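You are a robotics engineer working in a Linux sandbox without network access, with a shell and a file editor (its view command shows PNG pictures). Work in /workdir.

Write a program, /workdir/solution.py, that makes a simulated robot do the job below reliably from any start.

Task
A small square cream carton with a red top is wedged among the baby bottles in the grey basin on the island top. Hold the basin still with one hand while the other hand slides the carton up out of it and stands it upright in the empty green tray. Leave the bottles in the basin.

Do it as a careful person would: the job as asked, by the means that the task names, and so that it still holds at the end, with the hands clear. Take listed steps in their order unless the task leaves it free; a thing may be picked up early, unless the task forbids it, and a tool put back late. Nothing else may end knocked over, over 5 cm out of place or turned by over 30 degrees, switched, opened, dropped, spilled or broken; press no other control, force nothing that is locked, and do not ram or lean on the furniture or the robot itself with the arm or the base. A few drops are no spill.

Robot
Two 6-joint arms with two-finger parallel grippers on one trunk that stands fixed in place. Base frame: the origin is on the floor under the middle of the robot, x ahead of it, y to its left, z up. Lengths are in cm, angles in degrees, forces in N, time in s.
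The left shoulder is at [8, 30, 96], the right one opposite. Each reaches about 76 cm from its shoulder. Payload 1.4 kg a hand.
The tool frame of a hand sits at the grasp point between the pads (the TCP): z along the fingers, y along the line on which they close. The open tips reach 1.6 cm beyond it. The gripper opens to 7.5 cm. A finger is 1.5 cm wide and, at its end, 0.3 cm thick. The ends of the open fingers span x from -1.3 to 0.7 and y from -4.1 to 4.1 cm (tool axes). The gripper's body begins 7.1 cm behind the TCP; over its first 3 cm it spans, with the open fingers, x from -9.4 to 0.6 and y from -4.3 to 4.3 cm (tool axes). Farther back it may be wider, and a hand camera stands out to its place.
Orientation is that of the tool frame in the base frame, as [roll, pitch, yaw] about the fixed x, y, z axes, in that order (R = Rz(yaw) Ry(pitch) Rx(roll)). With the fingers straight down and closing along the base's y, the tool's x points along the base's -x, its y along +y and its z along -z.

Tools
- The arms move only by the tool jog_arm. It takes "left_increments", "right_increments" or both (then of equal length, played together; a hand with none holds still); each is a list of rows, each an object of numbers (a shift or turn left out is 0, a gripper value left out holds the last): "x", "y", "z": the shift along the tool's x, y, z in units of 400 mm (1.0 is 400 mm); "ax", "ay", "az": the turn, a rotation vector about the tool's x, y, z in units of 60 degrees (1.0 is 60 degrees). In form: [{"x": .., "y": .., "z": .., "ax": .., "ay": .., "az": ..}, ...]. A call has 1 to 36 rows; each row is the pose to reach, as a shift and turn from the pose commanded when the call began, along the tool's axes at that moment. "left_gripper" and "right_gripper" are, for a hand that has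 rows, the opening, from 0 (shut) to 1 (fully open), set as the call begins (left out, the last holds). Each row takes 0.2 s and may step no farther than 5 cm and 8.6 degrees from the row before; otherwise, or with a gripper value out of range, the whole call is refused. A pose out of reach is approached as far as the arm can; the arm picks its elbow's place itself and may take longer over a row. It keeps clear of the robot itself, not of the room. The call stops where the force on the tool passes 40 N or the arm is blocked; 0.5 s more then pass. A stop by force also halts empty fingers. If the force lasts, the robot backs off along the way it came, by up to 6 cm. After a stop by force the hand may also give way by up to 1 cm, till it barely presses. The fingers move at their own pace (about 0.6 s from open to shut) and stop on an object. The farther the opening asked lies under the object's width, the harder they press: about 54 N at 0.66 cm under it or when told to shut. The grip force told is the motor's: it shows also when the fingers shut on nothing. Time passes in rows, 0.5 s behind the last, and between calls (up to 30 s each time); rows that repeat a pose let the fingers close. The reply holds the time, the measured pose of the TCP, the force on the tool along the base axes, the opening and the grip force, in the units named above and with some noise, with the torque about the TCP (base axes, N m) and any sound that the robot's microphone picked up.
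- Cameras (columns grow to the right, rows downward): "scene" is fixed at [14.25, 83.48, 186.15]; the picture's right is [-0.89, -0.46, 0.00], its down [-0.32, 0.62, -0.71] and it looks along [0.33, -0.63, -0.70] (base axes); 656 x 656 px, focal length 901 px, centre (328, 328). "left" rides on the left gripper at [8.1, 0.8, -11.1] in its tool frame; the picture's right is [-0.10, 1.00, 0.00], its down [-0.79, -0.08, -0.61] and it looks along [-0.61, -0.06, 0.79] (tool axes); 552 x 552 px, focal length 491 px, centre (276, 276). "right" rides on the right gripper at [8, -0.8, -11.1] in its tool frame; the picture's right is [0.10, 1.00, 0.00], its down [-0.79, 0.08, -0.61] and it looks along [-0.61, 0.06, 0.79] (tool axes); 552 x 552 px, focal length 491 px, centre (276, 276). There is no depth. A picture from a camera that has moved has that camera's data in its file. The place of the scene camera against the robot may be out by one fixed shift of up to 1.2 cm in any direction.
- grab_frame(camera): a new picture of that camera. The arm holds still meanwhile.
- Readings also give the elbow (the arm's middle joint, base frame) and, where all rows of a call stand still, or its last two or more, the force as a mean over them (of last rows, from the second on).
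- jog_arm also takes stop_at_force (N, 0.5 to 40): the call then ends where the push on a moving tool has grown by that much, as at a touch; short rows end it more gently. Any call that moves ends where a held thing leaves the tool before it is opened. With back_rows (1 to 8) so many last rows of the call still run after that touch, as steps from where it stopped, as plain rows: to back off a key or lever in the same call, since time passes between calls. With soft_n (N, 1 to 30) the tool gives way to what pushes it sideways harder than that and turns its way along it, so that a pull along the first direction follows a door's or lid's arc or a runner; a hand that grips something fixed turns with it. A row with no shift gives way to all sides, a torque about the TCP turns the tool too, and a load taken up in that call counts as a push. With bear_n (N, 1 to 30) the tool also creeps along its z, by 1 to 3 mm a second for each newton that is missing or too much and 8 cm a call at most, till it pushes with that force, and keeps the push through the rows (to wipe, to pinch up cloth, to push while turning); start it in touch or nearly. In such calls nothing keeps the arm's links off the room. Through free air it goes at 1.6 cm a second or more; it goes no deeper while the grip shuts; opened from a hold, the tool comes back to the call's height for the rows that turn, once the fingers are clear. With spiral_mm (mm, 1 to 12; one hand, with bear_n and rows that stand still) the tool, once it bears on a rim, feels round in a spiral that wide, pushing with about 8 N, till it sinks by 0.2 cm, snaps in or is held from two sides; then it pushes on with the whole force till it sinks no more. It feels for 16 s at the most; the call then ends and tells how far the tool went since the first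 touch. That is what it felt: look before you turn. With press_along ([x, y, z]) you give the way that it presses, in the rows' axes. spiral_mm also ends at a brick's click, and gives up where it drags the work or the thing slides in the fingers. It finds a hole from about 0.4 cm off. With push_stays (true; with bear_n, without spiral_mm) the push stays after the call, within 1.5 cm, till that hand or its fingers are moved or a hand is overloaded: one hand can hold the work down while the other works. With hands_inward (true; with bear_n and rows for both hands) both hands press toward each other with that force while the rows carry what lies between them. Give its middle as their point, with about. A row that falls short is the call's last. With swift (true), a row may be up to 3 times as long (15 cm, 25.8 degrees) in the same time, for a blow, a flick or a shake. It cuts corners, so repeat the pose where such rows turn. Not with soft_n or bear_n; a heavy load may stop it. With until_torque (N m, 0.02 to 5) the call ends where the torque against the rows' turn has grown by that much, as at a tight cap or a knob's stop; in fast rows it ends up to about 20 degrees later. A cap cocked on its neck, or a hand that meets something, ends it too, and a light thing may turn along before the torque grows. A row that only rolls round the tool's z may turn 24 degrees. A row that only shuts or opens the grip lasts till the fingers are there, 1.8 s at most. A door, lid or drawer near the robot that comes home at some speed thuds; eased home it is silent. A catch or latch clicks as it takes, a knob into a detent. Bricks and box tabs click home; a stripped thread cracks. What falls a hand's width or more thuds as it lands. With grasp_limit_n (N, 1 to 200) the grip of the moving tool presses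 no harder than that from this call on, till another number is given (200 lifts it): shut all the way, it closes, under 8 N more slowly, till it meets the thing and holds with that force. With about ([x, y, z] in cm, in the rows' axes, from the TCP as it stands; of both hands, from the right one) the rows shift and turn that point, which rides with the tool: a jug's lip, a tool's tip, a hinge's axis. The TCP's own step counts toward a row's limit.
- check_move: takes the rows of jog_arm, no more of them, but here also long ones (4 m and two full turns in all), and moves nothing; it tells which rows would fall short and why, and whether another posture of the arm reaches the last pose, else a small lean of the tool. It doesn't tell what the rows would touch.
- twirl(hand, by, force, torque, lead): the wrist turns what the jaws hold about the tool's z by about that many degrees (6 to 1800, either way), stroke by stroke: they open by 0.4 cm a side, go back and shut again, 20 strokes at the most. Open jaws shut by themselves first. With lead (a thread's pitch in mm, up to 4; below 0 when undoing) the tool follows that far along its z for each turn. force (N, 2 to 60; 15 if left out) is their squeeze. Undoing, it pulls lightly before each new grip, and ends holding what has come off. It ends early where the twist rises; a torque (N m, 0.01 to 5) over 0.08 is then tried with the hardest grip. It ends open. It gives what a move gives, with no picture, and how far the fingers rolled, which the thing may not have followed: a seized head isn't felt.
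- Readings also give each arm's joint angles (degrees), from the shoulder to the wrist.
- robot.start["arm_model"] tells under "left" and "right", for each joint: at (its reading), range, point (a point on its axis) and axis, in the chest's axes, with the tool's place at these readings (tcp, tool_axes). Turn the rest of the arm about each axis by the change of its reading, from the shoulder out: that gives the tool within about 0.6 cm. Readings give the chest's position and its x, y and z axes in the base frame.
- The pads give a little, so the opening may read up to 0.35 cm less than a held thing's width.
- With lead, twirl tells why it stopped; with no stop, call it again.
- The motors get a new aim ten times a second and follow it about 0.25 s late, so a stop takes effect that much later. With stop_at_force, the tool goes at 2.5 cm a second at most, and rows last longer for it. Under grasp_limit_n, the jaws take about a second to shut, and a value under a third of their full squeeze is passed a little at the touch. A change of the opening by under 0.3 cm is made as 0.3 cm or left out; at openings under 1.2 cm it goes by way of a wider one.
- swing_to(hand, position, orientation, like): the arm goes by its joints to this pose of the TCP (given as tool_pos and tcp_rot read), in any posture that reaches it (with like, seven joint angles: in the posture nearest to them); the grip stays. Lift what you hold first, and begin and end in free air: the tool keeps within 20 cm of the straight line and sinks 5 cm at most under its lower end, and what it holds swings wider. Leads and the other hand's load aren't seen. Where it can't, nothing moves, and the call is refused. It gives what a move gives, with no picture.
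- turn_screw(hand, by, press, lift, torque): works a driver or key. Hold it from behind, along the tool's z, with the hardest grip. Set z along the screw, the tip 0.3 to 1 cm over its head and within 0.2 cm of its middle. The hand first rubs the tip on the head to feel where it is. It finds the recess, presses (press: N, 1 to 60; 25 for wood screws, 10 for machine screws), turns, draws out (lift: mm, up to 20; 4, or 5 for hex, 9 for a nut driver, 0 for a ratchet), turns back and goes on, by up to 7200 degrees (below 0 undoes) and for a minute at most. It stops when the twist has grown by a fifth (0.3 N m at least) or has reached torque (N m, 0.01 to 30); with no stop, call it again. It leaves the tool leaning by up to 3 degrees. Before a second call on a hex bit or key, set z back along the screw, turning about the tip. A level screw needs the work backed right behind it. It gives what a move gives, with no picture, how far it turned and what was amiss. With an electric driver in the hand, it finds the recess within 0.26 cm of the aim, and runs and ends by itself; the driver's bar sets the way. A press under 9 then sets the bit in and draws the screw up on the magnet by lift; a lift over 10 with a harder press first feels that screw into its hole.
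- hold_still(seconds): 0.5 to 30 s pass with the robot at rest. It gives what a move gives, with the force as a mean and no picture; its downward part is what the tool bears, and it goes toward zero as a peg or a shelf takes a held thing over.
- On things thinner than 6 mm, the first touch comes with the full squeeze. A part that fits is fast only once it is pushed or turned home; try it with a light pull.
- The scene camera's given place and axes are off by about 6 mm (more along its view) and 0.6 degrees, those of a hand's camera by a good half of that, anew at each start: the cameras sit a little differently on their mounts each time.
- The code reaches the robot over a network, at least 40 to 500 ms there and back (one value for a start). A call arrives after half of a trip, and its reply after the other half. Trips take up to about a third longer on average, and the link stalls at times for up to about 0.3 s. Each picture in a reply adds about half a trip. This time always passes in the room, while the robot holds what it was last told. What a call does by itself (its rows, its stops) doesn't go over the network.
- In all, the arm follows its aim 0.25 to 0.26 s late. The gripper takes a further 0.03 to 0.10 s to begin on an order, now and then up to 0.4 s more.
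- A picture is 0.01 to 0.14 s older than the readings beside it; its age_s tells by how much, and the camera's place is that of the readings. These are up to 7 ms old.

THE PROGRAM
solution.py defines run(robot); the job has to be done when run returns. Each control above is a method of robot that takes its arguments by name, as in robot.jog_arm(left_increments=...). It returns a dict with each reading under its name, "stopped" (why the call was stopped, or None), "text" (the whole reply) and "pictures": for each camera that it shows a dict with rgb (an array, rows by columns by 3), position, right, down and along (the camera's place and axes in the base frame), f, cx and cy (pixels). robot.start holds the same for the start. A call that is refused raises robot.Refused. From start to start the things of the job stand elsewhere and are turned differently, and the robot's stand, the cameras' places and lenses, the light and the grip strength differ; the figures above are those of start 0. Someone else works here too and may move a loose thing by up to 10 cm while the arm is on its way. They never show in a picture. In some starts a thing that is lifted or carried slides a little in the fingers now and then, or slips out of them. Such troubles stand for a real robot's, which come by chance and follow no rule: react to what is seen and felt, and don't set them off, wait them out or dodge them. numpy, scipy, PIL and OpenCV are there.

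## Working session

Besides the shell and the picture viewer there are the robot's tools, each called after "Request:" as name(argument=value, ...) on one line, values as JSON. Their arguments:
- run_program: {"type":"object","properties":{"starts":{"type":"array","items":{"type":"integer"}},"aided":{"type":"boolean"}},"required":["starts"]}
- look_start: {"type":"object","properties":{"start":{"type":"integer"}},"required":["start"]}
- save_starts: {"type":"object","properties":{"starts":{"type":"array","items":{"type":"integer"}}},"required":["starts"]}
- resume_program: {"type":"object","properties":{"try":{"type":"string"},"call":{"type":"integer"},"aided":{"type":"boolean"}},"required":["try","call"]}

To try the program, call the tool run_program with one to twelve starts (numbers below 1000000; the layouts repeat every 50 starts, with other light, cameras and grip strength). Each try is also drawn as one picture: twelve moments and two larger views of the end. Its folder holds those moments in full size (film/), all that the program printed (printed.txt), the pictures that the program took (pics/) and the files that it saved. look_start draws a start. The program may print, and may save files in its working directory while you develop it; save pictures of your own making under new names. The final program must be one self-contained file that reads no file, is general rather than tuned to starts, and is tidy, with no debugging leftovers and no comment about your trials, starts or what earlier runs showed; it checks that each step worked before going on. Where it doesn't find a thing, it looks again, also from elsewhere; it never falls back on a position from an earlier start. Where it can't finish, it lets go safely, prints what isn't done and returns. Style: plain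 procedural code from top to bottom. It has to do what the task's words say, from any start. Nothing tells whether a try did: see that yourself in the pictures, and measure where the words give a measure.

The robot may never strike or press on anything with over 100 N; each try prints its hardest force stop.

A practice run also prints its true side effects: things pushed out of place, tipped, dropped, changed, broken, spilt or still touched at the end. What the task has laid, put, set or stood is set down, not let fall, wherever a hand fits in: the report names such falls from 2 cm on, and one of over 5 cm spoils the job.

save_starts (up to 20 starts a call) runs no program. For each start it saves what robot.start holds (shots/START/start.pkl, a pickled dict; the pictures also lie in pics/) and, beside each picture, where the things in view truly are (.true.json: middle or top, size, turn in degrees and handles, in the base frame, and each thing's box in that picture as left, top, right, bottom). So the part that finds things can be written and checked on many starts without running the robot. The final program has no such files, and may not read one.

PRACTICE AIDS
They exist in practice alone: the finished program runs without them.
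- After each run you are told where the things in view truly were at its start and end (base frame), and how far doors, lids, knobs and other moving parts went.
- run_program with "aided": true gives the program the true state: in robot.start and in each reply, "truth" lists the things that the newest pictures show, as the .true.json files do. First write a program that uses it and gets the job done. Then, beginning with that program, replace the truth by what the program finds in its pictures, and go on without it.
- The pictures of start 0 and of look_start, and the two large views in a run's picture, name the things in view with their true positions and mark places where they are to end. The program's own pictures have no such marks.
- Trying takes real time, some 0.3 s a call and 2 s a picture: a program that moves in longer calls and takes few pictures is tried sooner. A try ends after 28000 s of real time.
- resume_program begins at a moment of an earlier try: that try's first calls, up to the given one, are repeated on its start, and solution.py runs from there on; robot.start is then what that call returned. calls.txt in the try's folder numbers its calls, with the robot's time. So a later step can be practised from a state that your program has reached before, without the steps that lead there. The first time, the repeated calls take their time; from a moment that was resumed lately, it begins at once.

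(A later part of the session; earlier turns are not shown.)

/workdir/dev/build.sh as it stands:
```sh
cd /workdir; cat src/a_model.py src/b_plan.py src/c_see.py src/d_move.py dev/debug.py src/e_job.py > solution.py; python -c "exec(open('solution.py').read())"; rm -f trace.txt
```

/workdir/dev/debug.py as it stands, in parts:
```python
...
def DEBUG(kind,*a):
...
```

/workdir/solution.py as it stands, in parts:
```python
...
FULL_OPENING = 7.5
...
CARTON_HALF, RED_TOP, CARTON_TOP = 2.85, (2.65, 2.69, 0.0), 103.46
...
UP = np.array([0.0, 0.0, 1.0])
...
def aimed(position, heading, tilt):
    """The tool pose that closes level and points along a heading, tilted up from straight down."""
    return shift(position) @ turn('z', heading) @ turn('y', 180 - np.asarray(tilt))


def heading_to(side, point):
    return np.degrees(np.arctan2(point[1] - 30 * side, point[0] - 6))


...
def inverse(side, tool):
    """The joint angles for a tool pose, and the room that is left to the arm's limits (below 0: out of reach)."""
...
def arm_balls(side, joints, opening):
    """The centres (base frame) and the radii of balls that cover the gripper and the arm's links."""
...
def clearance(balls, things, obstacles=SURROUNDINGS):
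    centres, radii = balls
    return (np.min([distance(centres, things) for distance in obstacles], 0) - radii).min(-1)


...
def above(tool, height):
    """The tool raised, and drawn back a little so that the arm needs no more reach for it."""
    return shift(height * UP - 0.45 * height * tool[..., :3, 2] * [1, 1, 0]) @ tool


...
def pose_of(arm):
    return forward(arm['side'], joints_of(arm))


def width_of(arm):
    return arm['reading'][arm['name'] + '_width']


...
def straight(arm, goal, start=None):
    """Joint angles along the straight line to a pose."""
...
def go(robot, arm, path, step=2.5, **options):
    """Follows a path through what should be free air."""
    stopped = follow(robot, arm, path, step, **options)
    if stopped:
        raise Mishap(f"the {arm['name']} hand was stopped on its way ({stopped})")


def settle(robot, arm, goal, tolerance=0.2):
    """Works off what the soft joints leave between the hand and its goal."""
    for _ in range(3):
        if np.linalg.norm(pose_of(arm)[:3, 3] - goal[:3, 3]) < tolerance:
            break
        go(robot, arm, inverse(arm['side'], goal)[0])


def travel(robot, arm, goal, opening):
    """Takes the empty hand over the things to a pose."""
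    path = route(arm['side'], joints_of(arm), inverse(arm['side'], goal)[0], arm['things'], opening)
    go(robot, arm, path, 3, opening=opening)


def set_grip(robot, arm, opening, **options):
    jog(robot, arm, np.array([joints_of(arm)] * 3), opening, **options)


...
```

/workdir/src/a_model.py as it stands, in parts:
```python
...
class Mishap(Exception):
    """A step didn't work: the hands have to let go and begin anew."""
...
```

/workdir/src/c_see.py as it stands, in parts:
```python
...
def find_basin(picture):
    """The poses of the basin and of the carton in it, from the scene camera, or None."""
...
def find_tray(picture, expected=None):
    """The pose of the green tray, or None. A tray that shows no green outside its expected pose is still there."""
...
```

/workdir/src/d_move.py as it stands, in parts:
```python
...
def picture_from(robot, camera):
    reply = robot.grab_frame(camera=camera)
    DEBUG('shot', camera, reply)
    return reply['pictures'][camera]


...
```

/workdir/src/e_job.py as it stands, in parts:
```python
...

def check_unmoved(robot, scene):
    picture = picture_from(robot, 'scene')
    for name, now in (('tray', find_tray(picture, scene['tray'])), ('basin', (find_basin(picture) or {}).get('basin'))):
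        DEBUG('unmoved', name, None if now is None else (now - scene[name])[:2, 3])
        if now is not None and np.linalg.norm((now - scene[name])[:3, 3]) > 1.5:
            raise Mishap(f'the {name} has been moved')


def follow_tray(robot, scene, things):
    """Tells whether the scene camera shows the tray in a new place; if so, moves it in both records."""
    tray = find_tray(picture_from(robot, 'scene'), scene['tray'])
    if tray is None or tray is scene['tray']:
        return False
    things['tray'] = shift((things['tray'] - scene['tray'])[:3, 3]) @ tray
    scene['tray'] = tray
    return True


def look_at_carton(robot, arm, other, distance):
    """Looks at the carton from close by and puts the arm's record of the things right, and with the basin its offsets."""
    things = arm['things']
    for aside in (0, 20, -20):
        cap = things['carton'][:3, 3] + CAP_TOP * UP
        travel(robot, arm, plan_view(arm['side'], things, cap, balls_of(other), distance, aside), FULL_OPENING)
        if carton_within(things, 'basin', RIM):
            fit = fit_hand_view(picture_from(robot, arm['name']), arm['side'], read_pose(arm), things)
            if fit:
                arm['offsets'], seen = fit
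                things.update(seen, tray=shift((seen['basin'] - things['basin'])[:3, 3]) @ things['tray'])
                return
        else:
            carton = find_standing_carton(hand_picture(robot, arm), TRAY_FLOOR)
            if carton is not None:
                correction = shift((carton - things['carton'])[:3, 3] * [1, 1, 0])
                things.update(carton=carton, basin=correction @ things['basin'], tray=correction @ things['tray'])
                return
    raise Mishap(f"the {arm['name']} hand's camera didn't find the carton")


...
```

Request:
run_program(starts=[16,17,33,21], aided=true)

```text
start 16: the program ran to its end; ended at 132 s after 65 calls; force stops 0; side effects: none; picture: runs/012_start16/film.png
truly, at the start (base frame, cm): bottle basin middle [57.5, -11.6, 97.1], turned 0.0 degrees; light cream carton middle [65.5, -7.1, 97.9], turned -90.0 degrees; tablet tray top [67.0, 20.1, 90.9], turned -15.0 degrees; wax paper box middle [48.0, 25.0, 75.5], turned -90.0 degrees; baby bottle middle [48.9, -16.8, 99.4], turned -90.0 degrees; bottle teat ring middle [48.9, -16.8, 108.8], turned -90.0 degrees; tablet tray middle [67.0, 20.1, 93.0], turned -15.0 degrees; small basket middle [48.5, 25.5, 69.7], turned -90.0 degrees; child lock middle [34.0, 19.5, 63.5], turned to 0.0 degrees (shut 0.0, open 90.0); baby bottle middle [50.9, -6.0, 96.8], turned 90.0 degrees; baby bottle middle [56.3, -17.4, 98.8], turned -30.0 degrees; storage bags box middle [40.0, 3.5, 69.2], turned -94.0 degrees
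truly, at the end (base frame, cm): bottle basin middle [57.5, -11.6, 97.1], turned 0.0 degrees; light cream carton middle [66.8, 20.5, 97.5], turned -48.0 degrees; bottle teat ring middle [48.9, -16.8, 108.8], turned -90.0 degrees; baby bottle middle [48.9, -16.8, 99.4], turned -90.0 degrees; baby bottle middle [56.3, -17.4, 98.8], turned -30.0 degrees
truly, parts that move: child lock turns from 0 (shut) to 90 (open) degrees: 0 at the start, 0 to 0 on the way, 0 at the end
The carton is not in the hand; gripping it again.
The carton stands upright in the tray.

start 17: the program ran to its end; ended at 98 s after 43 calls; force stops 0; side effects: none; picture: runs/012_start17/film.png
truly, at the start (base frame, cm): bottle basin middle [47.3, 7.7, 97.1], turned -135.0 degrees; light cream carton middle [44.8, -1.1, 97.9], turned 135.0 degrees; tablet tray top [58.1, -18.4, 90.9], turned -142.0 degrees; tablet tray middle [58.1, -18.4, 93.0], turned -142.0 degrees; baby bottle middle [44.1, 12.7, 98.8], turned -165.0 degrees; baby bottle middle [49.7, 17.5, 99.4], turned 135.0 degrees; collapsible tub middle [47.3, 7.7, 93.0], turned -135.0 degrees; bottle cover middle [49.9, 9.7, 93.6], turned 135.0 degrees; baby bottle middle [38.5, 4.5, 100.0], turned -105.0 degrees; bottle teat ring middle [45.5, 5.5, 94.0], turned 135.0 degrees; bottle teat ring middle [49.7, 17.5, 108.8], turned 135.0 degrees; lid middle [44.8, -1.1, 104.4], turned 135.0 degrees; baby bottle middle [55.9, 8.4, 96.8], turned -45.0 degrees
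truly, at the end (base frame, cm): bottle basin middle [47.3, 7.7, 97.1], turned -135.0 degrees; light cream carton middle [56.1, -20.3, 97.5], turned 103.0 degrees; bottle teat ring middle [49.7, 17.5, 108.8], turned 135.0 degrees; baby bottle middle [44.0, 12.7, 98.8], turned -165.0 degrees; baby bottle middle [49.7, 17.5, 99.4], turned 135.0 degrees; lid middle [56.1, -20.3, 104.0], turned 103.0 degrees; baby bottle middle [38.5, 4.6, 100.0], turned -105.0 degrees
The carton stands upright in the tray.

start 33: the program ran to its end; ended at 103 s after 46 calls; force stops 0; side effects: none; picture: runs/012_start33/film.png
truly, at the start (base frame, cm): bottle basin middle [72.5, 18.1, 97.1], turned 180.0 degrees; light cream carton middle [64.5, 13.6, 97.9], turned 90.0 degrees; tablet tray top [55.0, -16.5, 90.9], turned -133.0 degrees; baby bottle middle [64.0, 22.1, 100.0], turned -150.0 degrees; tablet tray middle [55.0, -16.5, 93.0], turned -133.0 degrees; bottle teat ring middle [69.7, 17.8, 94.0], turned 90.0 degrees; lid middle [64.5, 13.6, 104.4], turned 90.0 degrees; collapsible tub middle [72.5, 18.1, 93.0], turned 180.0 degrees; baby bottle middle [73.7, 23.9, 98.8], turned 150.0 degrees; bottle cover middle [75.7, 17.7, 93.6], turned 90.0 degrees; baby bottle middle [81.1, 23.3, 99.4], turned 90.0 degrees; baby bottle middle [79.1, 12.5, 96.8], turned -90.0 degrees
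truly, at the end (base frame, cm): bottle basin middle [72.5, 18.1, 97.1], turned -180.0 degrees; light cream carton middle [55.7, -17.7, 97.5], turned 48.0 degrees; lid middle [55.7, -17.7, 104.0], turned 48.0 degrees
The carton stands upright in the tray.

start 21: the program ran to its end; ended at 94 s after 43 calls; force stops 0; side effects: none; picture: runs/012_start21/film.png
truly, at the start (base frame, cm): bottle basin middle [57.5, 12.1, 97.1], turned 180.0 degrees; light cream carton middle [49.5, 7.6, 97.9], turned 90.0 degrees; tablet tray top [44.9, -16.8, 90.9], turned -27.0 degrees; baby bottle middle [49.0, 16.1, 100.0], turned -150.0 degrees; lid middle [49.5, 7.6, 104.4], turned 90.0 degrees; baby bottle middle [58.7, 17.9, 98.8], turned 150.0 degrees; bottle teat ring middle [54.7, 11.8, 94.0], turned 90.0 degrees; collapsible tub middle [57.5, 12.1, 93.0], turned 180.0 degrees; bottle cover middle [60.7, 11.7, 93.6], turned 90.0 degrees; bottle teat ring middle [56.3, 5.9, 94.0], turned 90.0 degrees; bottle teat ring middle [66.1, 17.3, 108.8], turned 90.0 degrees; baby bottle middle [66.1, 17.3, 99.4], turned 90.0 degrees; tablet tray middle [44.9, -16.8, 93.0], turned -27.0 degrees; baby bottle middle [64.1, 6.5, 96.8], turned -90.0 degrees
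truly, at the end (base frame, cm): bottle basin middle [57.5, 12.2, 97.1], turned 180.0 degrees; light cream carton middle [43.7, -15.5, 97.5], turned 68.0 degrees; tablet tray top [44.9, -16.8, 90.9], turned -27.0 degrees; lid middle [43.7, -15.5, 104.0], turned 68.0 degrees; baby bottle middle [49.0, 16.2, 100.0], turned -150.0 degrees; tablet tray middle [44.9, -16.8, 93.0], turned -27.0 degrees
The carton stands upright in the tray.
```

```bash
cd /workdir && cat > dev/sum.py <<'E'
import sys,glob,re
for d in sorted(sum([glob.glob(f'runs/{p}_start*') for p in sys.argv[1:]],[]),key=lambda d:(d[:8],int(d.split('start')[1]))):
    try: L=open(d+'/trace.txt').read().split('\n')
    except Exception as e: print(d,e); continue
    o=[d[5:].replace('_start','/')]
    sh=[]; by=[]; um=[]
    for i,l in enumerate(L):
        if l.startswith('fit [') :
            b=re.search(r"'basin': ([\d.]+)",l); c=re.search(r"'carton': ([\d.]+)",l); sh.append((b and float(b[1]) or 0,c and float(c[1]) or 0))
        elif l.startswith('beyond'): by.append(float(re.findall(r'-?[\d.]+',l)[0]))
        elif l.startswith('unmoved basin'): um.append('-' if 'None' in l else '%.1f'%sum(float(x)**2 for x in re.findall(r'-?[\d.]+',l))**.5)
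        elif l.startswith(('touch','down','FAILED','end','MOVED')): o.append(re.sub(' +',' ',l)[:90])
        elif 'limit_n=' in l: o.append('w'+re.search(r' w ([\d.]+)',l)[1])
        elif 'stopped' in l or 'out of reach' in l: o.append('STOP('+l.split()[0]+' '+re.search(r' at \[([^]]*)\]',l)[1].split()[-1]+' '+l[l.find(' w '):][:75]+')')
    print(*o,'| shares',min([s[0] for s in sh],default=0),min([s[1] for s in sh],default=0),'beyond',max(by,default=0),'basin',*um)
E
python dev/sum.py 012; sed -n '/limit_n=25/,$p' runs/012_start16/trace.txt | cut -c1-210 | head -12
```

```text
012/16 w1.05 touch -0.44 w2.64 STOP(t71.2 111.4  w 1.36 0.1 stopped in row 7 (left hand): the held thing left the tool; the) touch -0.74 w2.62 down -0.13 end [ 0.77 -0.36 -0.2 ] | shares 0.7 0.75 beyond 0.06 basin 0.0 1.0
012/17 w1.05 touch -0.76 w2.65 down -0.02 end [-3.28 -1.48 1.24] | shares 0.73 0.83 beyond 0.41 basin 1.1 0.0
012/21 w1.07 touch -0.37 w2.64 down -0.1 end [ 1.62 -0.58 -0.14] | shares 0.61 0.75 beyond 0.13 basin 0.0 0.0
012/33 w1.32 touch -0.36 w2.62 down 0.45 end [-0.34 -1.9 -0.29] | shares 0.86 0.8 beyond 0.02 basin 0.0 0.0
t66.4 l 3 limit_n=25.00 gripper=0.00 at [ 64.6  -6.  104.1] err [0.2 0.  0.1] lag [ 0.2  0.7  0.9 -0.2 -0.1  0. ] dq [0 0 0 0 0 0] Fz -0.7 w 2.64 25.4  
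t68.4 l 6 at [ 64.5  -5.7 104.6] err [ 0.1 -0.  -0.6] lag [-0.  -2.  -1.3 -3.5 -0.3 -0.1] dq [ 0 -1 -1  1  0  0] Fz -5.1 w 2.64 25.5  
t71.2 l 7 at [ 63.6  -4.4 111.4] err [0.4 0.1 1.7] lag [0. 0. 0. 0. 0. 0.] dq [ 0 -2 -2  4  0  0] Fz 3.5 w 1.36 0.1 stopped in row 7 (left hand): the held thing left the tool; the commanded pose is now the meas
t72.5 l 3 gripper=0.00 at [ 63.6  -4.6 111.4] err [-0.1 -0.2 -0. ] lag [-0.1 -0.   0.1 -0.  -0.  -0.1] dq [0 0 0 0 0 0] Fz 1.1 w 0.0 41.0  
t74.2 l 3 gripper=0.73 at [ 63.6  -4.6 111.4] err [-0. -0.  0.] lag [-0.2 -0.1  0.2 -0.2 -0.1  0.1] dq [0 0 0 0 0 0] Fz 1.8 w 5.49 0.1  
t76.1 l 6 at [ 61.6  -1.6 114.6] err [ 0.2 -0.3 -0.3] lag [-0.5 -0.6  0.1  0.8 -0.7 -0.3] dq [-2 -6  4  2 -2  0] Fz 2.3 w 5.49 0.0  
t78.7 l 9 gripper=1.00 at [ 56.6   3.3 110.9] err [-0.4 -0.  -0.1] lag [-0.4 -0.6  0.3 -0.1  0.4 -0.1] dq [ 0  0 -4 15  3 -4] Fz -2.8 w 7.5 0.1  
   truth left bot [57.5, -11.6, 97.1] 0 0 lid [64.8, -6.0, 104.4] -89 0 tab [67.0, 20.1, 93.0] -15 0
fit [ 0.28  0.29  1.09  3.96  2.32 -4.81 -0.02 -0.01 -0.01  0.21  0.28  0.43 -0.72  1.    0.51] {'basin': 0.74, 'carton': 0.76} [97, 98, 98]
grip [ 63.8   -4.66 104.49] 77.50000000000001
t82.2 l 9 gripper=0.73 at [ 62.7  -2.8 109.6] err [-0.1  0.7  1.6] lag [ 0.1  1.   0.5 -0.9  0.4  0.4] dq [  1   5   5 -14   2   4] Fz 2.8 w 5.49 0.1  
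t83.3 l 2 at [ 62.8  -3.6 107.9] err [ 0.  -0.1 -0.1] lag [ 0.1  1.   0.2 -0.6  0.3  0.3] dq [ 1  2  0 -1  0  0] Fz 0.0 w 5.49 0.1  
```

View /workdir/runs/012_start16/film.png

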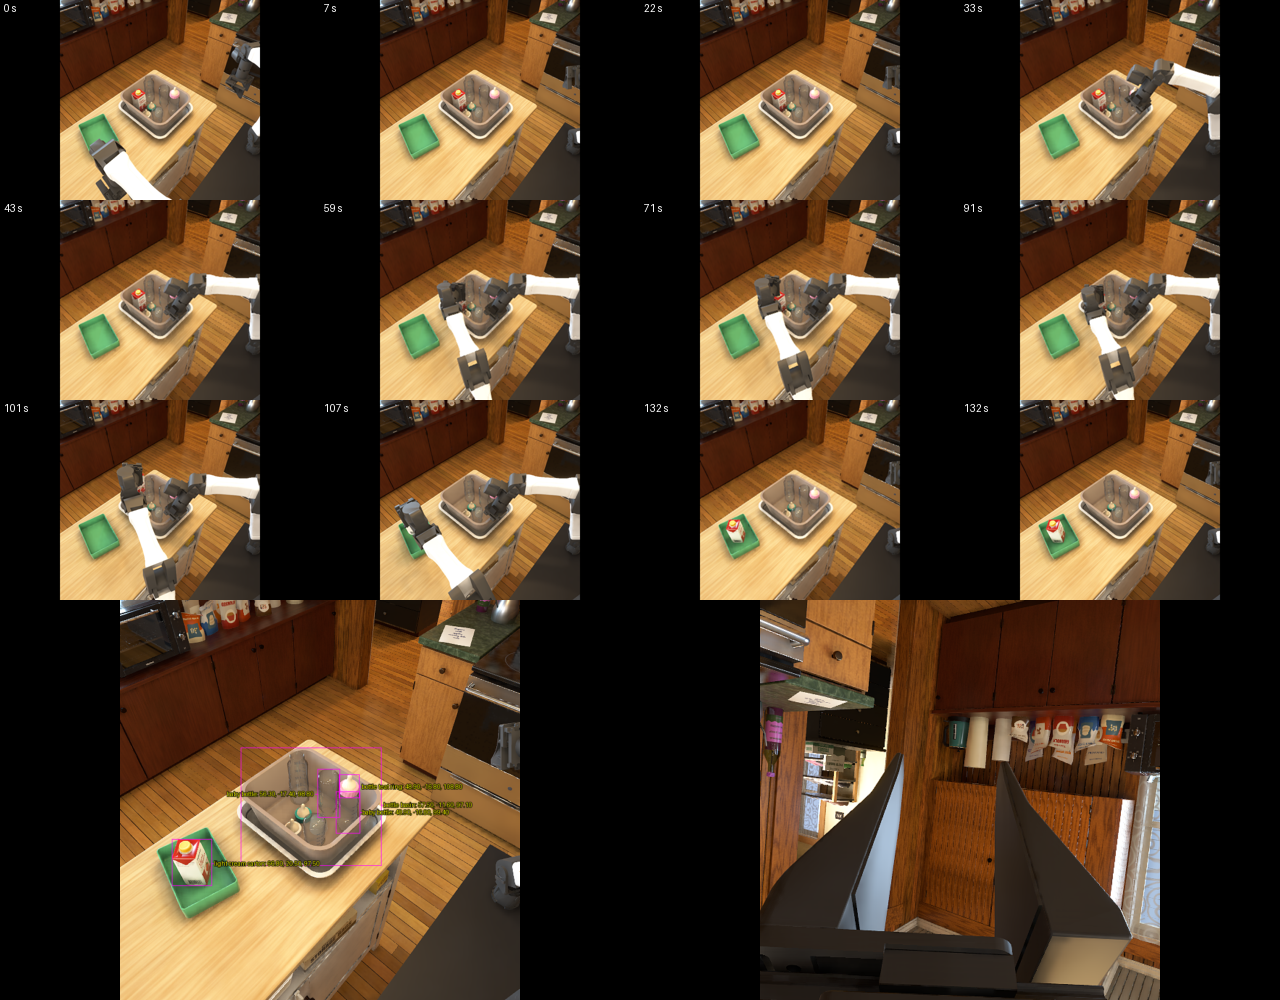

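```bash
cd /workdir && python - <<'E'
s=open('src/e_job.py').read()
old=s[s.index('def check_unmoved'):s.index('def follow_tray')]
new='''def check_unmoved(robot, scene):
    picture = picture_from(robot, 'scene')
    seen = dict(tray=find_tray(picture, scene['tray']), carton=(find_basin(picture) or {}).get('carton'))
    for name, now in seen.items():
        DEBUG('unmoved', name, None if now is None else (now - scene[name])[:2, 3])
        if now is not None and np.linalg.norm((now - scene[name])[:2, 3]) > 1.5:
            raise Mishap(f'the {name} has been moved')


'''
s=s.replace(old,new).replace("""Looks at the carton from close by and puts the arm's record of the things right, and with the basin its offsets.""","""Puts the arm's record of the things right from close by; seen with the basin, the carton also gives its offsets.""".replace("; seen with the basin, the carton also gives its offsets",". The basin's rim also shows the arm's offsets"))
s=s.replace("    scene['tray'] = tray\n","    DEBUG('MOVED', (tray - scene['tray'])[:2, 3])\n    scene['tray'] = tray\n")
open('src/e_job.py','w').write(s)
E
sed -i 's/unmoved basin/unmoved carton/' dev/sum.py; sh dev/build.sh
```

```text
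(no output)
```

Request:
run_program(starts=[18,19,20,22,23,24,25,26,27,28,29,30], aided=true)

```text
start 18: the program ran to its end; ended at 103 s after 42 calls; force stops 0; side effects: none; picture: runs/013_start18/film.png
truly, at the start (base frame, cm): bottle basin middle [52.2, 7.9, 97.1], turned -135.0 degrees; light cream carton middle [49.7, -0.9, 97.9], turned 135.0 degrees; tablet tray top [66.1, -26.8, 90.9], turned -45.0 degrees; tablet tray middle [66.1, -26.8, 93.0], turned -45.0 degrees; baby bottle middle [54.6, 17.7, 99.4], turned 135.0 degrees; baby bottle middle [48.9, 12.9, 98.8], turned -165.0 degrees; bottle teat ring middle [54.6, 17.7, 108.8], turned 135.0 degrees; lid middle [49.7, -0.9, 104.4], turned 135.0 degrees; bottle cover middle [54.7, 9.9, 93.6], turned 135.0 degrees; collapsible tub middle [52.2, 7.9, 93.0], turned -135.0 degrees; baby bottle middle [43.3, 4.7, 100.0], turned -105.0 degrees; bottle teat ring middle [55.7, 2.7, 94.0], turned 135.0 degrees; bottle teat ring middle [50.4, 5.7, 94.0], turned 135.0 degrees; baby bottle middle [60.8, 8.6, 96.8], turned -45.0 degrees
truly, at the end (base frame, cm): bottle basin middle [52.1, 8.0, 97.1], turned -135.0 degrees; light cream carton middle [62.7, -25.3, 97.5], turned 100.0 degrees; tablet tray top [66.1, -26.8, 90.9], turned -45.0 degrees; bottle teat ring middle [54.6, 17.7, 108.8], turned 135.0 degrees; baby bottle middle [48.9, 12.9, 98.8], turned -165.0 degrees; baby bottle middle [54.6, 17.7, 99.4], turned 135.0 degrees
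The carton stands upright in the tray.

start 19: the program ran to its end; ended at 99 s after 46 calls; force stops 0; side effects: none; picture: runs/013_start19/film.png
truly, at the start (base frame, cm): bottle basin middle [57.5, -5.4, 97.1], turned 0.0 degrees; light cream carton middle [65.5, -0.9, 97.9], turned -90.0 degrees; tablet tray top [63.7, 21.7, 90.9], turned -147.0 degrees; wax paper box middle [48.0, 25.0, 75.5], turned -90.0 degrees; tablet tray middle [63.7, 21.7, 93.0], turned -147.0 degrees; baby bottle middle [50.9, 0.2, 96.8], turned 90.0 degrees; snack bags box middle [45.0, 50.0, 73.4], turned -90.0 degrees; small basket middle [48.5, 25.5, 69.7], turned -90.0 degrees; child lock middle [34.0, 19.5, 63.5], turned to 0.0 degrees (shut 0.0, open 90.0); bottle teat ring middle [48.9, -10.6, 108.8], turned -90.0 degrees; baby bottle middle [48.9, -10.6, 99.4], turned -90.0 degrees; bottle cover middle [54.3, -5.0, 93.6], turned -90.0 degrees; storage bags box middle [40.0, 3.5, 69.2], turned -94.0 degrees
truly, at the end (base frame, cm): bottle basin middle [57.6, -5.4, 97.1], turned 0.0 degrees; light cream carton middle [59.4, 20.1, 97.5], turned -39.0 degrees; tablet tray top [63.7, 21.7, 90.9], turned -147.0 degrees; bottle teat ring middle [49.0, -10.6, 108.8], turned -90.0 degrees; baby bottle middle [49.0, -10.6, 99.4], turned -90.0 degrees
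truly, parts that move: child lock turns from 0 (shut) to 90 (open) degrees: 0 at the start, 0 to 0 on the way, 0 at the end
The carton stands upright in the tray.

start 20: the program ran to its end; ended at 101 s after 44 calls; force stops 0; side effects: none; picture: runs/013_start20/film.png
truly, at the start (base frame, cm): bottle basin middle [54.8, 15.2, 97.1], turned -135.0 degrees; light cream carton middle [52.3, 6.4, 97.9], turned 135.0 degrees; tablet tray top [63.1, -14.0, 90.9], turned -131.0 degrees; baby bottle middle [51.5, 20.2, 98.8], turned -165.0 degrees; baby bottle middle [46.0, 12.0, 100.0], turned -105.0 degrees; collapsible tub middle [54.8, 15.2, 93.0], turned -135.0 degrees; bottle teat ring middle [53.0, 13.0, 94.0], turned 135.0 degrees; tablet tray middle [63.1, -14.0, 93.0], turned -131.0 degrees; baby bottle middle [57.2, 25.0, 99.4], turned 135.0 degrees; bottle cover middle [57.3, 17.2, 93.6], turned 135.0 degrees; bottle teat ring middle [57.2, 25.0, 108.8], turned 135.0 degrees; bottle teat ring middle [58.3, 10.0, 94.0], turned 135.0 degrees; lid middle [52.3, 6.4, 104.4], turned 135.0 degrees; baby bottle middle [63.4, 15.9, 96.8], turned -45.0 degrees
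truly, at the end (base frame, cm): bottle basin middle [55.4, 14.8, 97.1], turned -134.0 degrees; light cream carton middle [63.0, -16.7, 97.5], turned 104.0 degrees; tablet tray top [63.1, -14.0, 90.9], turned -131.0 degrees; bottle teat ring middle [57.6, 24.6, 108.8], turned 136.0 degrees; baby bottle middle [52.0, 19.7, 98.8], turned -164.0 degrees; baby bottle middle [46.4, 11.6, 100.0], turned -104.0 degrees; baby bottle middle [57.6, 24.6, 99.4], turned 136.0 degrees
The carton stands upright in the tray.

start 22: the program ran to its end; ended at 101 s after 41 calls; force stops 0; side effects: none; picture: runs/013_start22/film.png
truly, at the start (base frame, cm): bottle basin middle [44.8, 15.3, 97.1], turned -135.0 degrees; light cream carton middle [42.3, 6.5, 97.9], turned 135.0 degrees; tablet tray top [55.4, -16.3, 90.9], turned 106.0 degrees; tablet tray middle [55.4, -16.3, 93.0], turned 106.0 degrees; baby bottle middle [41.5, 20.3, 98.8], turned -165.0 degrees; baby bottle middle [47.2, 25.1, 99.4], turned 135.0 degrees; collapsible tub middle [44.8, 15.3, 93.0], turned -135.0 degrees; bottle cover middle [47.3, 17.3, 93.6], turned 135.0 degrees; baby bottle middle [35.9, 12.2, 100.0], turned -105.0 degrees; bottle teat ring middle [47.2, 25.1, 108.8], turned 135.0 degrees; baby bottle middle [53.4, 16.1, 96.8], turned -45.0 degrees; bottle teat ring middle [48.3, 10.1, 94.0], turned 135.0 degrees; lid middle [42.3, 6.5, 104.4], turned 135.0 degrees
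truly, at the end (base frame, cm): bottle basin middle [44.7, 15.4, 97.1], turned -135.0 degrees; light cream carton middle [55.3, -16.0, 97.5], turned 102.0 degrees; bottle teat ring middle [47.1, 25.2, 108.8], turned 135.0 degrees; baby bottle middle [41.4, 20.4, 98.8], turned -165.0 degrees; baby bottle middle [47.1, 25.2, 99.4], turned 135.0 degrees; baby bottle middle [35.8, 12.3, 100.0], turned -105.0 degrees; bottle cover middle [47.2, 17.4, 93.6], turned 135.0 degrees; bottle teat ring middle [42.9, 13.3, 94.0], turned 135.0 degrees; collapsible tub middle [44.7, 15.4, 93.0], turned -135.0 degrees; baby bottle middle [53.3, 16.1, 96.8], turned -45.0 degrees
The carton stands upright in the tray.

start 23: the program ran to its end; ended at 92 s after 44 calls; force stops 0; side effects: none; picture: runs/013_start23/film.png
truly, at the start (base frame, cm): bottle basin middle [57.5, -12.1, 97.1], turned 0.0 degrees; light cream carton middle [65.5, -7.6, 97.9], turned -90.0 degrees; tablet tray top [75.5, 20.6, 90.9], turned -84.0 degrees; wax paper box middle [48.0, 25.0, 75.5], turned -90.0 degrees; bottle teat ring middle [48.9, -17.3, 108.8], turned -90.0 degrees; baby bottle middle [48.9, -17.3, 99.4], turned -90.0 degrees; small basket middle [48.5, 25.5, 69.7], turned -90.0 degrees; child lock middle [34.0, 19.5, 63.5], turned to 0.0 degrees (shut 0.0, open 90.0); baby bottle middle [50.9, -6.5, 96.8], turned 90.0 degrees; storage bags box middle [40.0, 3.5, 69.2], turned -94.0 degrees; baby bottle middle [56.3, -17.9, 98.8], turned -30.0 degrees
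truly, at the end (base frame, cm): bottle basin middle [57.3, -12.1, 97.1], turned 0.0 degrees; light cream carton middle [76.1, 20.3, 97.5], turned -43.0 degrees; tablet tray top [75.5, 20.6, 90.9], turned -84.0 degrees; bottle teat ring middle [48.7, -17.3, 108.8], turned -90.0 degrees; baby bottle middle [48.7, -17.3, 99.4], turned -90.0 degrees
truly, parts that move: child lock turns from 0 (shut) to 90 (open) degrees: 0 at the start, 0 to 0 on the way, 0 at the end
The carton stands upright in the tray.

start 24: the program ran to its end; ended at 190 s after 89 calls; force stops 0; side effects: none; picture: runs/013_start24/film.png
truly, at the start (base frame, cm): bottle basin middle [52.6, 7.5, 97.1], turned -135.0 degrees; light cream carton middle [50.1, -1.3, 97.9], turned 135.0 degrees; tablet tray top [67.5, -15.8, 90.9], turned 69.0 degrees; baby bottle middle [55.0, 17.3, 99.4], turned 135.0 degrees; tablet tray middle [67.5, -15.8, 93.0], turned 69.0 degrees; baby bottle middle [49.4, 12.4, 98.8], turned -165.0 degrees; lid middle [50.1, -1.3, 104.4], turned 135.0 degrees; bottle teat ring middle [55.0, 17.3, 108.8], turned 135.0 degrees; bottle cover middle [55.2, 9.5, 93.6], turned 135.0 degrees; baby bottle middle [43.8, 4.3, 100.0], turned -105.0 degrees; collapsible tub middle [52.6, 7.5, 93.0], turned -135.0 degrees; bottle teat ring middle [56.1, 2.3, 94.0], turned 135.0 degrees; bottle teat ring middle [50.8, 5.3, 94.0], turned 135.0 degrees; baby bottle middle [61.2, 8.2, 96.8], turned -45.0 degrees
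truly, at the end (base frame, cm): bottle basin middle [52.8, 7.4, 97.1], turned -135.0 degrees; light cream carton middle [68.0, -15.2, 97.5], turned 112.0 degrees; tablet tray top [67.5, -15.8, 90.9], turned 69.0 degrees; bottle teat ring middle [55.2, 17.1, 108.8], turned 135.0 degrees; baby bottle middle [49.6, 12.3, 98.8], turned -165.0 degrees
The carton is not in the hand; gripping it again.
The carton is not in the hand; gripping it again.
The carton is not in the hand; gripping it again.
The carton stands upright in the tray.

start 25: the program ran to its end; ended at 162 s after 69 calls; force stops 0; side effects: none; picture: runs/013_start25/film.png
truly, at the start (base frame, cm): bottle basin middle [52.8, 14.4, 97.1], turned -135.0 degrees; light cream carton middle [50.3, 5.6, 97.9], turned 135.0 degrees; tablet tray top [69.6, -13.7, 90.9], turned 133.0 degrees; baby bottle middle [55.2, 24.2, 99.4], turned 135.0 degrees; baby bottle middle [49.5, 19.4, 98.8], turned -165.0 degrees; bottle cover middle [55.3, 16.4, 93.6], turned 135.0 degrees; collapsible tub middle [52.8, 14.4, 93.0], turned -135.0 degrees; bottle teat ring middle [55.2, 24.2, 108.8], turned 135.0 degrees; bottle teat ring middle [51.0, 12.2, 94.0], turned 135.0 degrees; baby bottle middle [43.9, 11.2, 100.0], turned -105.0 degrees; tablet tray middle [69.6, -13.7, 93.0], turned 133.0 degrees; baby bottle middle [61.4, 15.1, 96.8], turned -45.0 degrees; bottle teat ring middle [56.3, 9.2, 94.0], turned 135.0 degrees; lid middle [50.3, 5.6, 104.4], turned 135.0 degrees
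truly, at the end (base frame, cm): bottle basin middle [53.0, 14.3, 97.1], turned -134.0 degrees; light cream carton middle [71.5, -14.3, 97.5], turned 109.0 degrees; bottle teat ring middle [55.3, 24.0, 108.8], turned 136.0 degrees; baby bottle middle [49.7, 19.2, 98.8], turned -165.0 degrees; baby bottle middle [44.1, 11.1, 100.0], turned -105.0 degrees; baby bottle middle [55.3, 24.0, 99.4], turned 136.0 degrees
The carton is not in the hand; gripping it again.
The carton is not in the hand; gripping it again.
The carton stands upright in the tray.

start 26: the program ran to its end; ended at 115 s after 43 calls; force stops 0; side effects: none; picture: runs/013_start26/film.png
truly, at the start (base frame, cm): bottle basin middle [49.5, 10.6, 97.1], turned -135.0 degrees; light cream carton middle [47.0, 1.8, 97.9], turned 135.0 degrees; baby bottle middle [51.9, 20.4, 99.4], turned 135.0 degrees; tablet tray middle [61.5, -12.4, 93.0], turned -127.0 degrees; baby bottle middle [46.2, 15.6, 98.8], turned -165.0 degrees; bottle teat ring middle [51.9, 20.4, 108.8], turned 135.0 degrees; bottle cover middle [52.0, 12.6, 93.6], turned 135.0 degrees; collapsible tub middle [49.5, 10.6, 93.0], turned -135.0 degrees; bottle teat ring middle [47.7, 8.4, 94.0], turned 135.0 degrees; baby bottle middle [40.7, 7.4, 100.0], turned -105.0 degrees; lid middle [47.0, 1.8, 104.4], turned 135.0 degrees; baby bottle middle [58.1, 11.3, 96.8], turned -45.0 degrees; bottle teat ring middle [53.0, 5.4, 94.0], turned 135.0 degrees
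truly, at the end (base frame, cm): bottle basin middle [49.5, 10.6, 97.1], turned -135.0 degrees; light cream carton middle [60.7, -15.3, 97.5], turned 111.0 degrees; bottle teat ring middle [51.9, 20.4, 108.8], turned 135.0 degrees; baby bottle middle [46.2, 15.6, 98.8], turned -165.0 degrees; baby bottle middle [51.9, 20.4, 99.4], turned 135.0 degrees; baby bottle middle [40.7, 7.4, 100.0], turned -105.0 degrees
The carton stands upright in the tray.

start 27: the program ran to its end; ended at 112 s after 42 calls; force stops 0; side effects: none; picture: runs/013_start27/film.png
truly, at the start (base frame, cm): bottle basin middle [47.6, 15.1, 97.1], turned -135.0 degrees; light cream carton middle [45.1, 6.2, 97.9], turned 135.0 degrees; tablet tray top [60.7, -11.3, 90.9], turned 27.0 degrees; baby bottle middle [44.3, 20.0, 98.8], turned -165.0 degrees; baby bottle middle [50.0, 24.8, 99.4], turned 135.0 degrees; tablet tray middle [60.7, -11.3, 93.0], turned 27.0 degrees; collapsible tub middle [47.6, 15.1, 93.0], turned -135.0 degrees; baby bottle middle [38.7, 11.9, 100.0], turned -105.0 degrees; bottle cover middle [50.1, 17.0, 93.6], turned 135.0 degrees; bottle teat ring middle [45.8, 12.9, 94.0], turned 135.0 degrees; bottle teat ring middle [50.0, 24.8, 108.8], turned 135.0 degrees; bottle teat ring middle [51.1, 9.8, 94.0], turned 135.0 degrees; baby bottle middle [56.2, 15.8, 96.8], turned -45.0 degrees; lid middle [45.1, 6.2, 104.4], turned 135.0 degrees
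truly, at the end (base frame, cm): bottle basin middle [47.5, 15.2, 97.1], turned -135.0 degrees; light cream carton middle [60.4, -12.2, 97.5], turned 110.0 degrees; bottle teat ring middle [49.9, 25.0, 108.8], turned 135.0 degrees; baby bottle middle [44.2, 20.2, 98.8], turned -165.0 degrees; baby bottle middle [49.9, 25.0, 99.4], turned 135.0 degrees; baby bottle middle [38.6, 12.0, 100.0], turned -105.0 degrees; bottle cover middle [50.0, 17.2, 93.6], turned 135.0 degrees; bottle teat ring middle [45.7, 13.0, 94.0], turned 135.0 degrees; collapsible tub middle [47.6, 15.1, 93.0], turned -135.0 degrees
The carton stands upright in the tray.

start 28: the program ran to its end; ended at 121 s after 48 calls; force stops 0; side effects: none; picture: runs/013_start28/film.png
truly, at the start (base frame, cm): bottle basin middle [57.5, -8.9, 97.1], turned 0.0 degrees; light cream carton middle [65.5, -4.4, 97.9], turned -90.0 degrees; tablet tray top [67.9, 22.5, 90.9], turned 167.0 degrees; baby bottle middle [48.9, -14.1, 99.4], turned -90.0 degrees; baby bottle middle [56.3, -14.7, 98.8], turned -30.0 degrees; bottle teat ring middle [48.9, -14.1, 108.8], turned -90.0 degrees; tea candles box middle [48.0, 35.0, 79.7], turned -78.0 degrees; bottle cover middle [54.3, -8.5, 93.6], turned -90.0 degrees; foil box middle [48.0, -11.0, 69.2], turned -90.0 degrees; collapsible tub middle [57.5, -8.9, 93.0], turned 0.0 degrees; wax paper box middle [48.0, 35.0, 75.5], turned -90.0 degrees; snack bags box middle [45.0, 60.0, 73.4], turned -90.0 degrees; bottle teat ring middle [60.3, -8.6, 94.0], turned -90.0 degrees; baby bottle middle [50.9, -3.3, 96.8], turned 90.0 degrees; baby bottle middle [66.0, -12.9, 100.0], turned 30.0 degrees; bottle teat ring middle [58.7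, -2.7, 94.0], turned -90.0 degrees
truly, at the end (base frame, cm): bottle basin middle [57.8, -8.9, 97.1], turned 0.0 degrees; light cream carton middle [67.7, 23.3, 97.5], turned -49.0 degrees; bottle teat ring middle [49.1, -14.0, 108.8], turned -90.0 degrees; baby bottle middle [49.1, -14.0, 99.4], turned -90.0 degrees
The carton stands upright in the tray.

start 29: the program ran to its end; ended at 129 s after 60 calls; force stops 0; side effects: none; picture: runs/013_start29/film.png
truly, at the start (base frame, cm): bottle basin middle [54.7, 22.2, 97.1], turned -135.0 degrees; light cream carton middle [52.3, 13.4, 97.9], turned 135.0 degrees; tablet tray top [59.3, -12.1, 90.9], turned 47.0 degrees; tablet tray middle [59.3, -12.1, 93.0], turned 47.0 degrees; baby bottle middle [51.5, 27.2, 98.8], turned -165.0 degrees; baby bottle middle [45.9, 19.0, 100.0], turned -105.0 degrees; bottle teat ring middle [53.0, 20.0, 94.0], turned 135.0 degrees; collapsible tub middle [54.7, 22.2, 93.0], turned -135.0 degrees; baby bottle middle [57.1, 32.0, 99.4], turned 135.0 degrees; bottle cover middle [57.3, 24.2, 93.6], turned 135.0 degrees; bottle teat ring middle [57.1, 32.0, 108.8], turned 135.0 degrees; bottle teat ring middle [58.3, 17.0, 94.0], turned 135.0 degrees; lid middle [52.3, 13.4, 104.4], turned 135.0 degrees; baby bottle middle [63.4, 22.9, 96.8], turned -45.0 degrees
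truly, at the end (base frame, cm): bottle basin middle [54.7, 22.2, 97.1], turned -135.0 degrees; light cream carton middle [57.7, -14.0, 97.5], turned 106.0 degrees; tablet tray top [59.3, -12.1, 90.9], turned 47.0 degrees; baby bottle middle [51.5, 27.2, 98.8], turned -165.0 degrees; baby bottle middle [46.0, 19.3, 100.0], turned -97.0 degrees; bottle teat ring middle [57.1, 32.0, 108.8], turned 135.0 degrees; baby bottle middle [57.1, 32.0, 99.4], turned 135.0 degrees; bottle teat ring middle [53.0, 20.0, 94.0], turned 135.0 degrees
The carton is not in the hand; gripping it again.
The carton stands upright in the tray.

start 30: the program ran to its end; ended at 108 s after 46 calls; force stops 0; side effects: none; picture: runs/013_start30/film.png
truly, at the start (base frame, cm): bottle basin middle [57.5, 12.8, 97.1], turned 180.0 degrees; light cream carton middle [49.5, 8.3, 97.9], turned 90.0 degrees; tablet tray top [38.1, -16.5, 90.9], turned 63.0 degrees; tablet tray middle [38.1, -16.5, 93.0], turned 63.0 degrees; baby bottle middle [49.0, 16.8, 100.0], turned -150.0 degrees; baby bottle middle [58.7, 18.6, 98.8], turned 150.0 degrees
truly, at the end (base frame, cm): bottle basin middle [57.5, 12.7, 97.1], turned -180.0 degrees; light cream carton middle [37.3, -19.7, 97.5], turned 70.0 degrees; lid middle [37.3, -19.7, 104.0], turned 70.0 degrees; tablet tray middle [38.1, -16.5, 93.0], turned 63.0 degrees; baby bottle middle [49.0, 16.7, 100.0], turned -150.0 degrees
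The carton stands upright in the tray.
```

```bash
cd /workdir && python dev/sum.py 013 | sed 's/stopped in row//g; s/ (right hand): the held thing left the tool[^)]*//g'; for k in 24 25 29; do echo == $k; grep -A3 "limit_n=25" runs/013_start$k/trace.txt | sed 's/dq \[[^]]*\]//' | grep -v "gripper=0.00 at.* w 0.0\|^--" | cut -c1-150; grep "truth right" runs/013_start$k/trace.txt | grep -o "lid.\{28\}" | tr '\n' ' '; done
```

```text
013/18 w0.99 touch -0.4 w2.65 down -0.18 end [ 3.59 1.66 -0.1 ] | shares 0.7 0.68 beyond -0.02 basin 0.0 0.0
013/19 w1.03 touch -0.29 w2.64 down -0.1 end [-4.6 1.63 0.37] | shares 0 0 beyond 0.21 basin 0.0 0.0
013/20 w0.94 touch -0.74 w2.66 down 0.23 end [-1.52 -0.97 -0.37] | shares 0.84 0.65 beyond 0.02 basin 0.0 0.0
013/22 w1.01 touch -0.47 w2.65 down -0.13 end [-0.02 0.22 0.35] | shares 0.8 0.74 beyond 0.05 basin 0.0 0.0
013/23 w1.03 touch -0.31 w2.66 down -0.04 end [-1. 0.08 -0.25] | shares 0.72 0.75 beyond 0.05 basin 0.0 0.0
013/24 w0.87 touch -0.2 w2.66 STOP(t72.8 111.5  w 0.0 14.9  4) touch -0.23 w2.66 STOP(t100.5 112.8  w 0.0 0.2  6) touch -0.11 w2.66 STOP(t126.8 111.6  w 1.09 0.1  4) touch -0.17 w2.66 down 0.06 end [ 0.67 0.32 -0.36] | shares 0.81 0.55 beyond 0.01 basin 0.0 0.0
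013/25 w0.98 touch -0.03 w2.63 STOP(t71.4 113.8  w 0.48 0.1  6) touch -0.1 w2.6 STOP(t98.7 112.8  w 0.0 14.9  6) touch -0.22 w2.66 down 0.01 end [-2.28 -0.6 0.24] | shares 0.77 0.63 beyond 0.03 basin 0.0 0.0
013/26 w0.96 touch -0.53 w2.65 down -0.09 end [-3.4 -1. 0.01] | shares 0.75 0.66 beyond 0.05 basin 0.0 0.0
013/27 w0.93 touch -0.29 w2.67 down -0.11 end [-0.7 -1.34 0.68] | shares 0.68 0.72 beyond 0.12 basin 0.0 0.0
013/28 w1.09 touch -0.17 w2.65 down -0.22 end [ 1.06 -0.67 -0.06] | shares 0.48 0.23 beyond 0.06 basin 0.0 0.0
013/29 w0.97 touch 0.12 w2.65 STOP(t69.6 119.9  w 0.0 0.1  7) touch -0.03 w2.67 down -0.09 end [-1.59 1.08 -0.31] | shares 0.75 0.73 beyond 0.02 basin 0.0 0.0
013/30 w1.1 touch -0.54 w2.62 down -0.06 end [-3.81 -1.22 0.11] | shares 0.68 0.79 beyond 0.04 basin 0.0 0.0
== 24
t68.2 r 3 limit_n=25.00 gripper=0.00 at [ 50.7  -1.9 104.4] err [0.1 0.  0.1] lag [ 0.4  0.9  0.7  1.3 -0.7  0.3]  Fz 2.5 w 2.66 22.5  
t70.2 r 6 at [ 51.   -1.9 105.2] err [-0.1 -0.1 -0.2] lag [-0.1 -1.4 -1.7 -3.4 -0.4 -0.1]  Fz -6.0 w 2.66 22.2  
t72.8 r 6 at [ 51.3  -1.9 111.5] err [0.5 0.3 1.6] lag [0. 0. 0. 0. 0. 0.]  Fz -0.3 w 0.0 14.9 stopped in row 4 (right hand): the held thing left the 
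t95.5 r 3 limit_n=25.00 gripper=0.00 at [ 50.7  -1.1 104.4] err [ 0.1 -0.   0.1] lag [ 0.4  1.   0.5  1.6 -0.5  0.2]  Fz 1.6 w 2.66 23.3  
t97.5 r 6 at [ 51.   -1.4 104.8] err [-0.1  0.  -0.6] lag [-0.2 -1.7 -2.2 -2.6 -0.4 -0.2]  Fz -5.3 w 2.66 22.6  
t100.5 r 6 at [ 51.8  -2.  112.8] err [ 0.5 -0.2  3.3] lag [0. 0. 0. 0. 0. 0.]  Fz 0.5 w 0.0 0.2 stopped in row 6 (right hand): the held thing left th
t123.3 r 3 limit_n=25.00 gripper=0.00 at [ 51.   -1.3 104.5] err [ 0.1 -0.   0.1] lag [ 0.3  1.   0.6  1.9 -0.6  0.3]  Fz 2.1 w 2.66 22.7  
t125.3 r 6 at [ 51.2  -1.6 104.9] err [-0.   0.1 -0.5] lag [-0.3 -1.8 -2.1 -2.5 -0.6 -0. ]  Fz -5.6 w 2.66 22.2  
t126.8 r 6 at [ 51.8  -1.8 111.6] err [0.2 0.1 1.9] lag [0. 0. 0. 0. 0. 0.]  Fz -1.9 w 1.09 0.1 stopped in row 4 (right hand): the held thing left the
t150.5 r 3 limit_n=25.00 gripper=0.00 at [ 50.6  -1.4 104.4] err [0.1 0.  0.1] lag [ 0.4  1.   0.6  1.7 -0.7  0.2]  Fz 3.1 w 2.66 23.6  
t152.6 r 6 at [ 50.9  -1.6 104.9] err [-0.1 -0.  -0.5] lag [-0.1 -1.7 -1.7 -3.7 -0.4  0. ]  Fz -6.3 w 2.66 23.6  
t154.9 r 8 at [ 50.9  -1.9 112.2] err [ 0.1  0.  -0.1] lag [-0.1 -1.9 -1.4 -3.9 -0.3 -0.1]  Fz -6.3 w 2.66 23.2  
t157.2 r 8 at [ 50.4  -2.1 119.3] err [-0.3 -0.2  0.9] lag [-0.  -0.7 -1.8 -3.3 -0.3 -0.1]  Fz -6.9 w 2.63 22.4  
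lid [50.1, -1.3, 104.4] 135 0 t lid [50.3, -1.4, 104.4] 135 0 t lid [50.2, -0.9, 104.4] 140 0 t lid [50.4, -1.3, 104.4] 140 0 t lid [50.1, -1.3, 104.4] 142 0 t == 25
t66.9 r 3 limit_n=25.00 gripper=0.00 at [ 50.9   5.6 104.5] err [-0.1  0.2 -0. ] lag [ 0.   1.1  0.6  1.2  0.5 -0.1]  Fz 2.5 w 2.63 21.3  
t69.0 r 6 at [ 51.1   5.5 104.8] err [-0.   0.1 -0.6] lag [-0.1 -1.9 -1.7 -3.1 -0.1  0.1]  Fz -5.5 w 2.63 20.8  
t71.4 r 6 at [ 51.5   5.  113.8] err [ 0.  -0.1  3.9] lag [0. 0. 0. 0. 0. 0.]  Fz -1.9 w 0.48 0.1 stopped in row 6 (right hand): the held thing left t
t93.5 r 3 limit_n=25.00 gripper=0.00 at [ 51.5   4.9 104.4] err [0.  0.  0.1] lag [-0.   1.   0.5  1.7  0.1 -0.1]  Fz 2.8 w 2.6 21.5  
t95.6 r 6 at [ 51.6   5.1 105.3] err [-0.  -0.2 -0.2] lag [ 0.2 -1.3 -1.9 -3.2  0.2 -0.1]  Fz -6.6 w 2.6 21.2  
t98.7 r 6 at [ 52.3   5.4 112.8] err [0.3 0.5 2.7] lag [0. 0. 0. 0. 0. 0.]  Fz -0.3 w 0.0 14.9 stopped in row 6 (right hand): the held thing left the 
t120.2 r 3 limit_n=25.00 gripper=0.00 at [ 51.7   4.9 104.3] err [0. 0. 0.] lag [-0.1  1.   0.5  1.2  0.2 -0.2]  Fz 1.3 w 2.66 21.5  
t122.3 r 6 at [ 51.7   4.9 104.7] err [ 0.  -0.  -0.6] lag [ 0.1 -1.9 -1.7 -3.3  0.2 -0.1]  Fz -7.5 w 2.66 21.2  
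t124.3 r 6 at [ 51.7   4.6 110. ] err [-0.   0.1 -0.1] lag [ 0.  -2.  -1.8 -3.   0.1 -0.2]  Fz -4.7 w 2.66 21.1  
t126.3 r 6 at [ 51.6   4.5 114.7] err [-0.1 -0.1  0.2] lag [ 0.  -1.8 -1.7 -3.3  0.1 -0.1]  Fz -5.9 w 2.66 20.7  
lid [50.3, 5.6, 104.4] 135 0 ta lid [50.5, 5.4, 104.4] 135 0 ta lid [50.8, 4.9, 104.4] 135 0 ta lid [51.3, 5.4, 104.4] 136 0 ta == 29
t62.9 r 3 limit_n=25.00 gripper=0.00 at [ 52.1  13.5 104.7] err [-0.1  0.1  0.1] lag [-0.1  1.3  0.7  2.  -0.7  0.3]  Fz 3.4 w 2.65 24.6  
t64.9 r 6 at [ 52.3  13.6 106. ] err [-0.1  0.1  0.3] lag [-0.2 -1.3 -1.1 -3.7 -0.3 -0.1]  Fz -0.9 w 2.65 24.0  
t67.0 r 7 at [ 52.3  13.4 110. ] err [ 0.1  0.2 -1.5] lag [-0.2 -2.3 -1.7 -3.5 -0.3 -0.1]  Fz -5.8 w 2.65 24.2  
t69.6 r 7 at [ 52.2  13.1 119.9] err [-0.1 -0.1  3.9] lag [0. 0. 0. 0. 0. 0.]  Fz -3.2 w 0.0 0.1 stopped in row 7 (right hand): the held thing left th
t90.8 r 3 limit_n=25.00 gripper=0.00 at [ 51.3  13.5 104.5] err [ 0.1 -0.   0.1] lag [ 0.   1.3  0.6  1.2 -0.2 -0. ]  Fz 3.1 w 2.67 25.3  
t92.9 r 6 at [ 51.4  13.5 105.1] err [-0.2  0.  -0.5] lag [-0.1 -1.5 -1.8 -3.7  0.1 -0.1]  Fz -6.8 w 2.65 25.0  
t95.0 r 7 at [ 52.2  12.7 110.4] err [ 0.3  0.1 -1. ] lag [-0.  -2.4 -1.8 -3.7  0.1 -0.3]  Fz -6.9 w 2.65 24.6  
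t97.0 r 6 at [ 51.7  12.4 116.2] err [-0.2 -0.2  0.8] lag [ 0.  -1.7 -1.6 -4.   0.  -0.3]  Fz -6.6 w 2.65 25.1  
lid [52.3, 13.4, 104.4] 135 0 t lid [52.3, 13.4, 104.4] 135 0 t lid [51.5, 13.7, 104.4] 136 0 t 
```

```bash
cd /workdir && cp solution.py dev/sol_v2.py && cat >> solution.py <<'E'


def holds_cap(arm):
    return abs(width_of(arm) - 5.6) < 0.6


def grip_cap(robot, arm, other):
    C = arm['things']['carton']
    yaw = np.degrees(np.arctan2(C[1, 0], C[0, 0]))
    want = heading_to(arm['side'], C[:3, 3])
    heading = want + (yaw - want + 45) % 90 - 45
    grip = aimed(C[:3, 3] + (CARTON_TOP - 2.2) * UP, heading, 57)
    DEBUG('grip', grip[:3, 3], heading, inverse(arm['side'], grip)[1], clearance(arm_balls(arm['side'], inverse(arm['side'], grip)[0], 7.5), arm['things']))
    travel(robot, arm, above(grip, 6), FULL_OPENING)
    settle(robot, arm, above(grip, 6), 0.3)
    arm['release'] = FULL_OPENING
    go(robot, arm, straight(arm, above(grip, 3.5)), 0.8)
    settle(robot, arm, above(grip, 3.5), 0.25)
    go(robot, arm, straight(arm, grip), 0.8)
    settle(robot, arm, grip, 0.3)
    set_grip(robot, arm, 0, grasp_limit_n=18)
    arm['grip'] = pose_of(arm)
    picture_from(robot, 'scene')
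E
```

```text
(no output)
```

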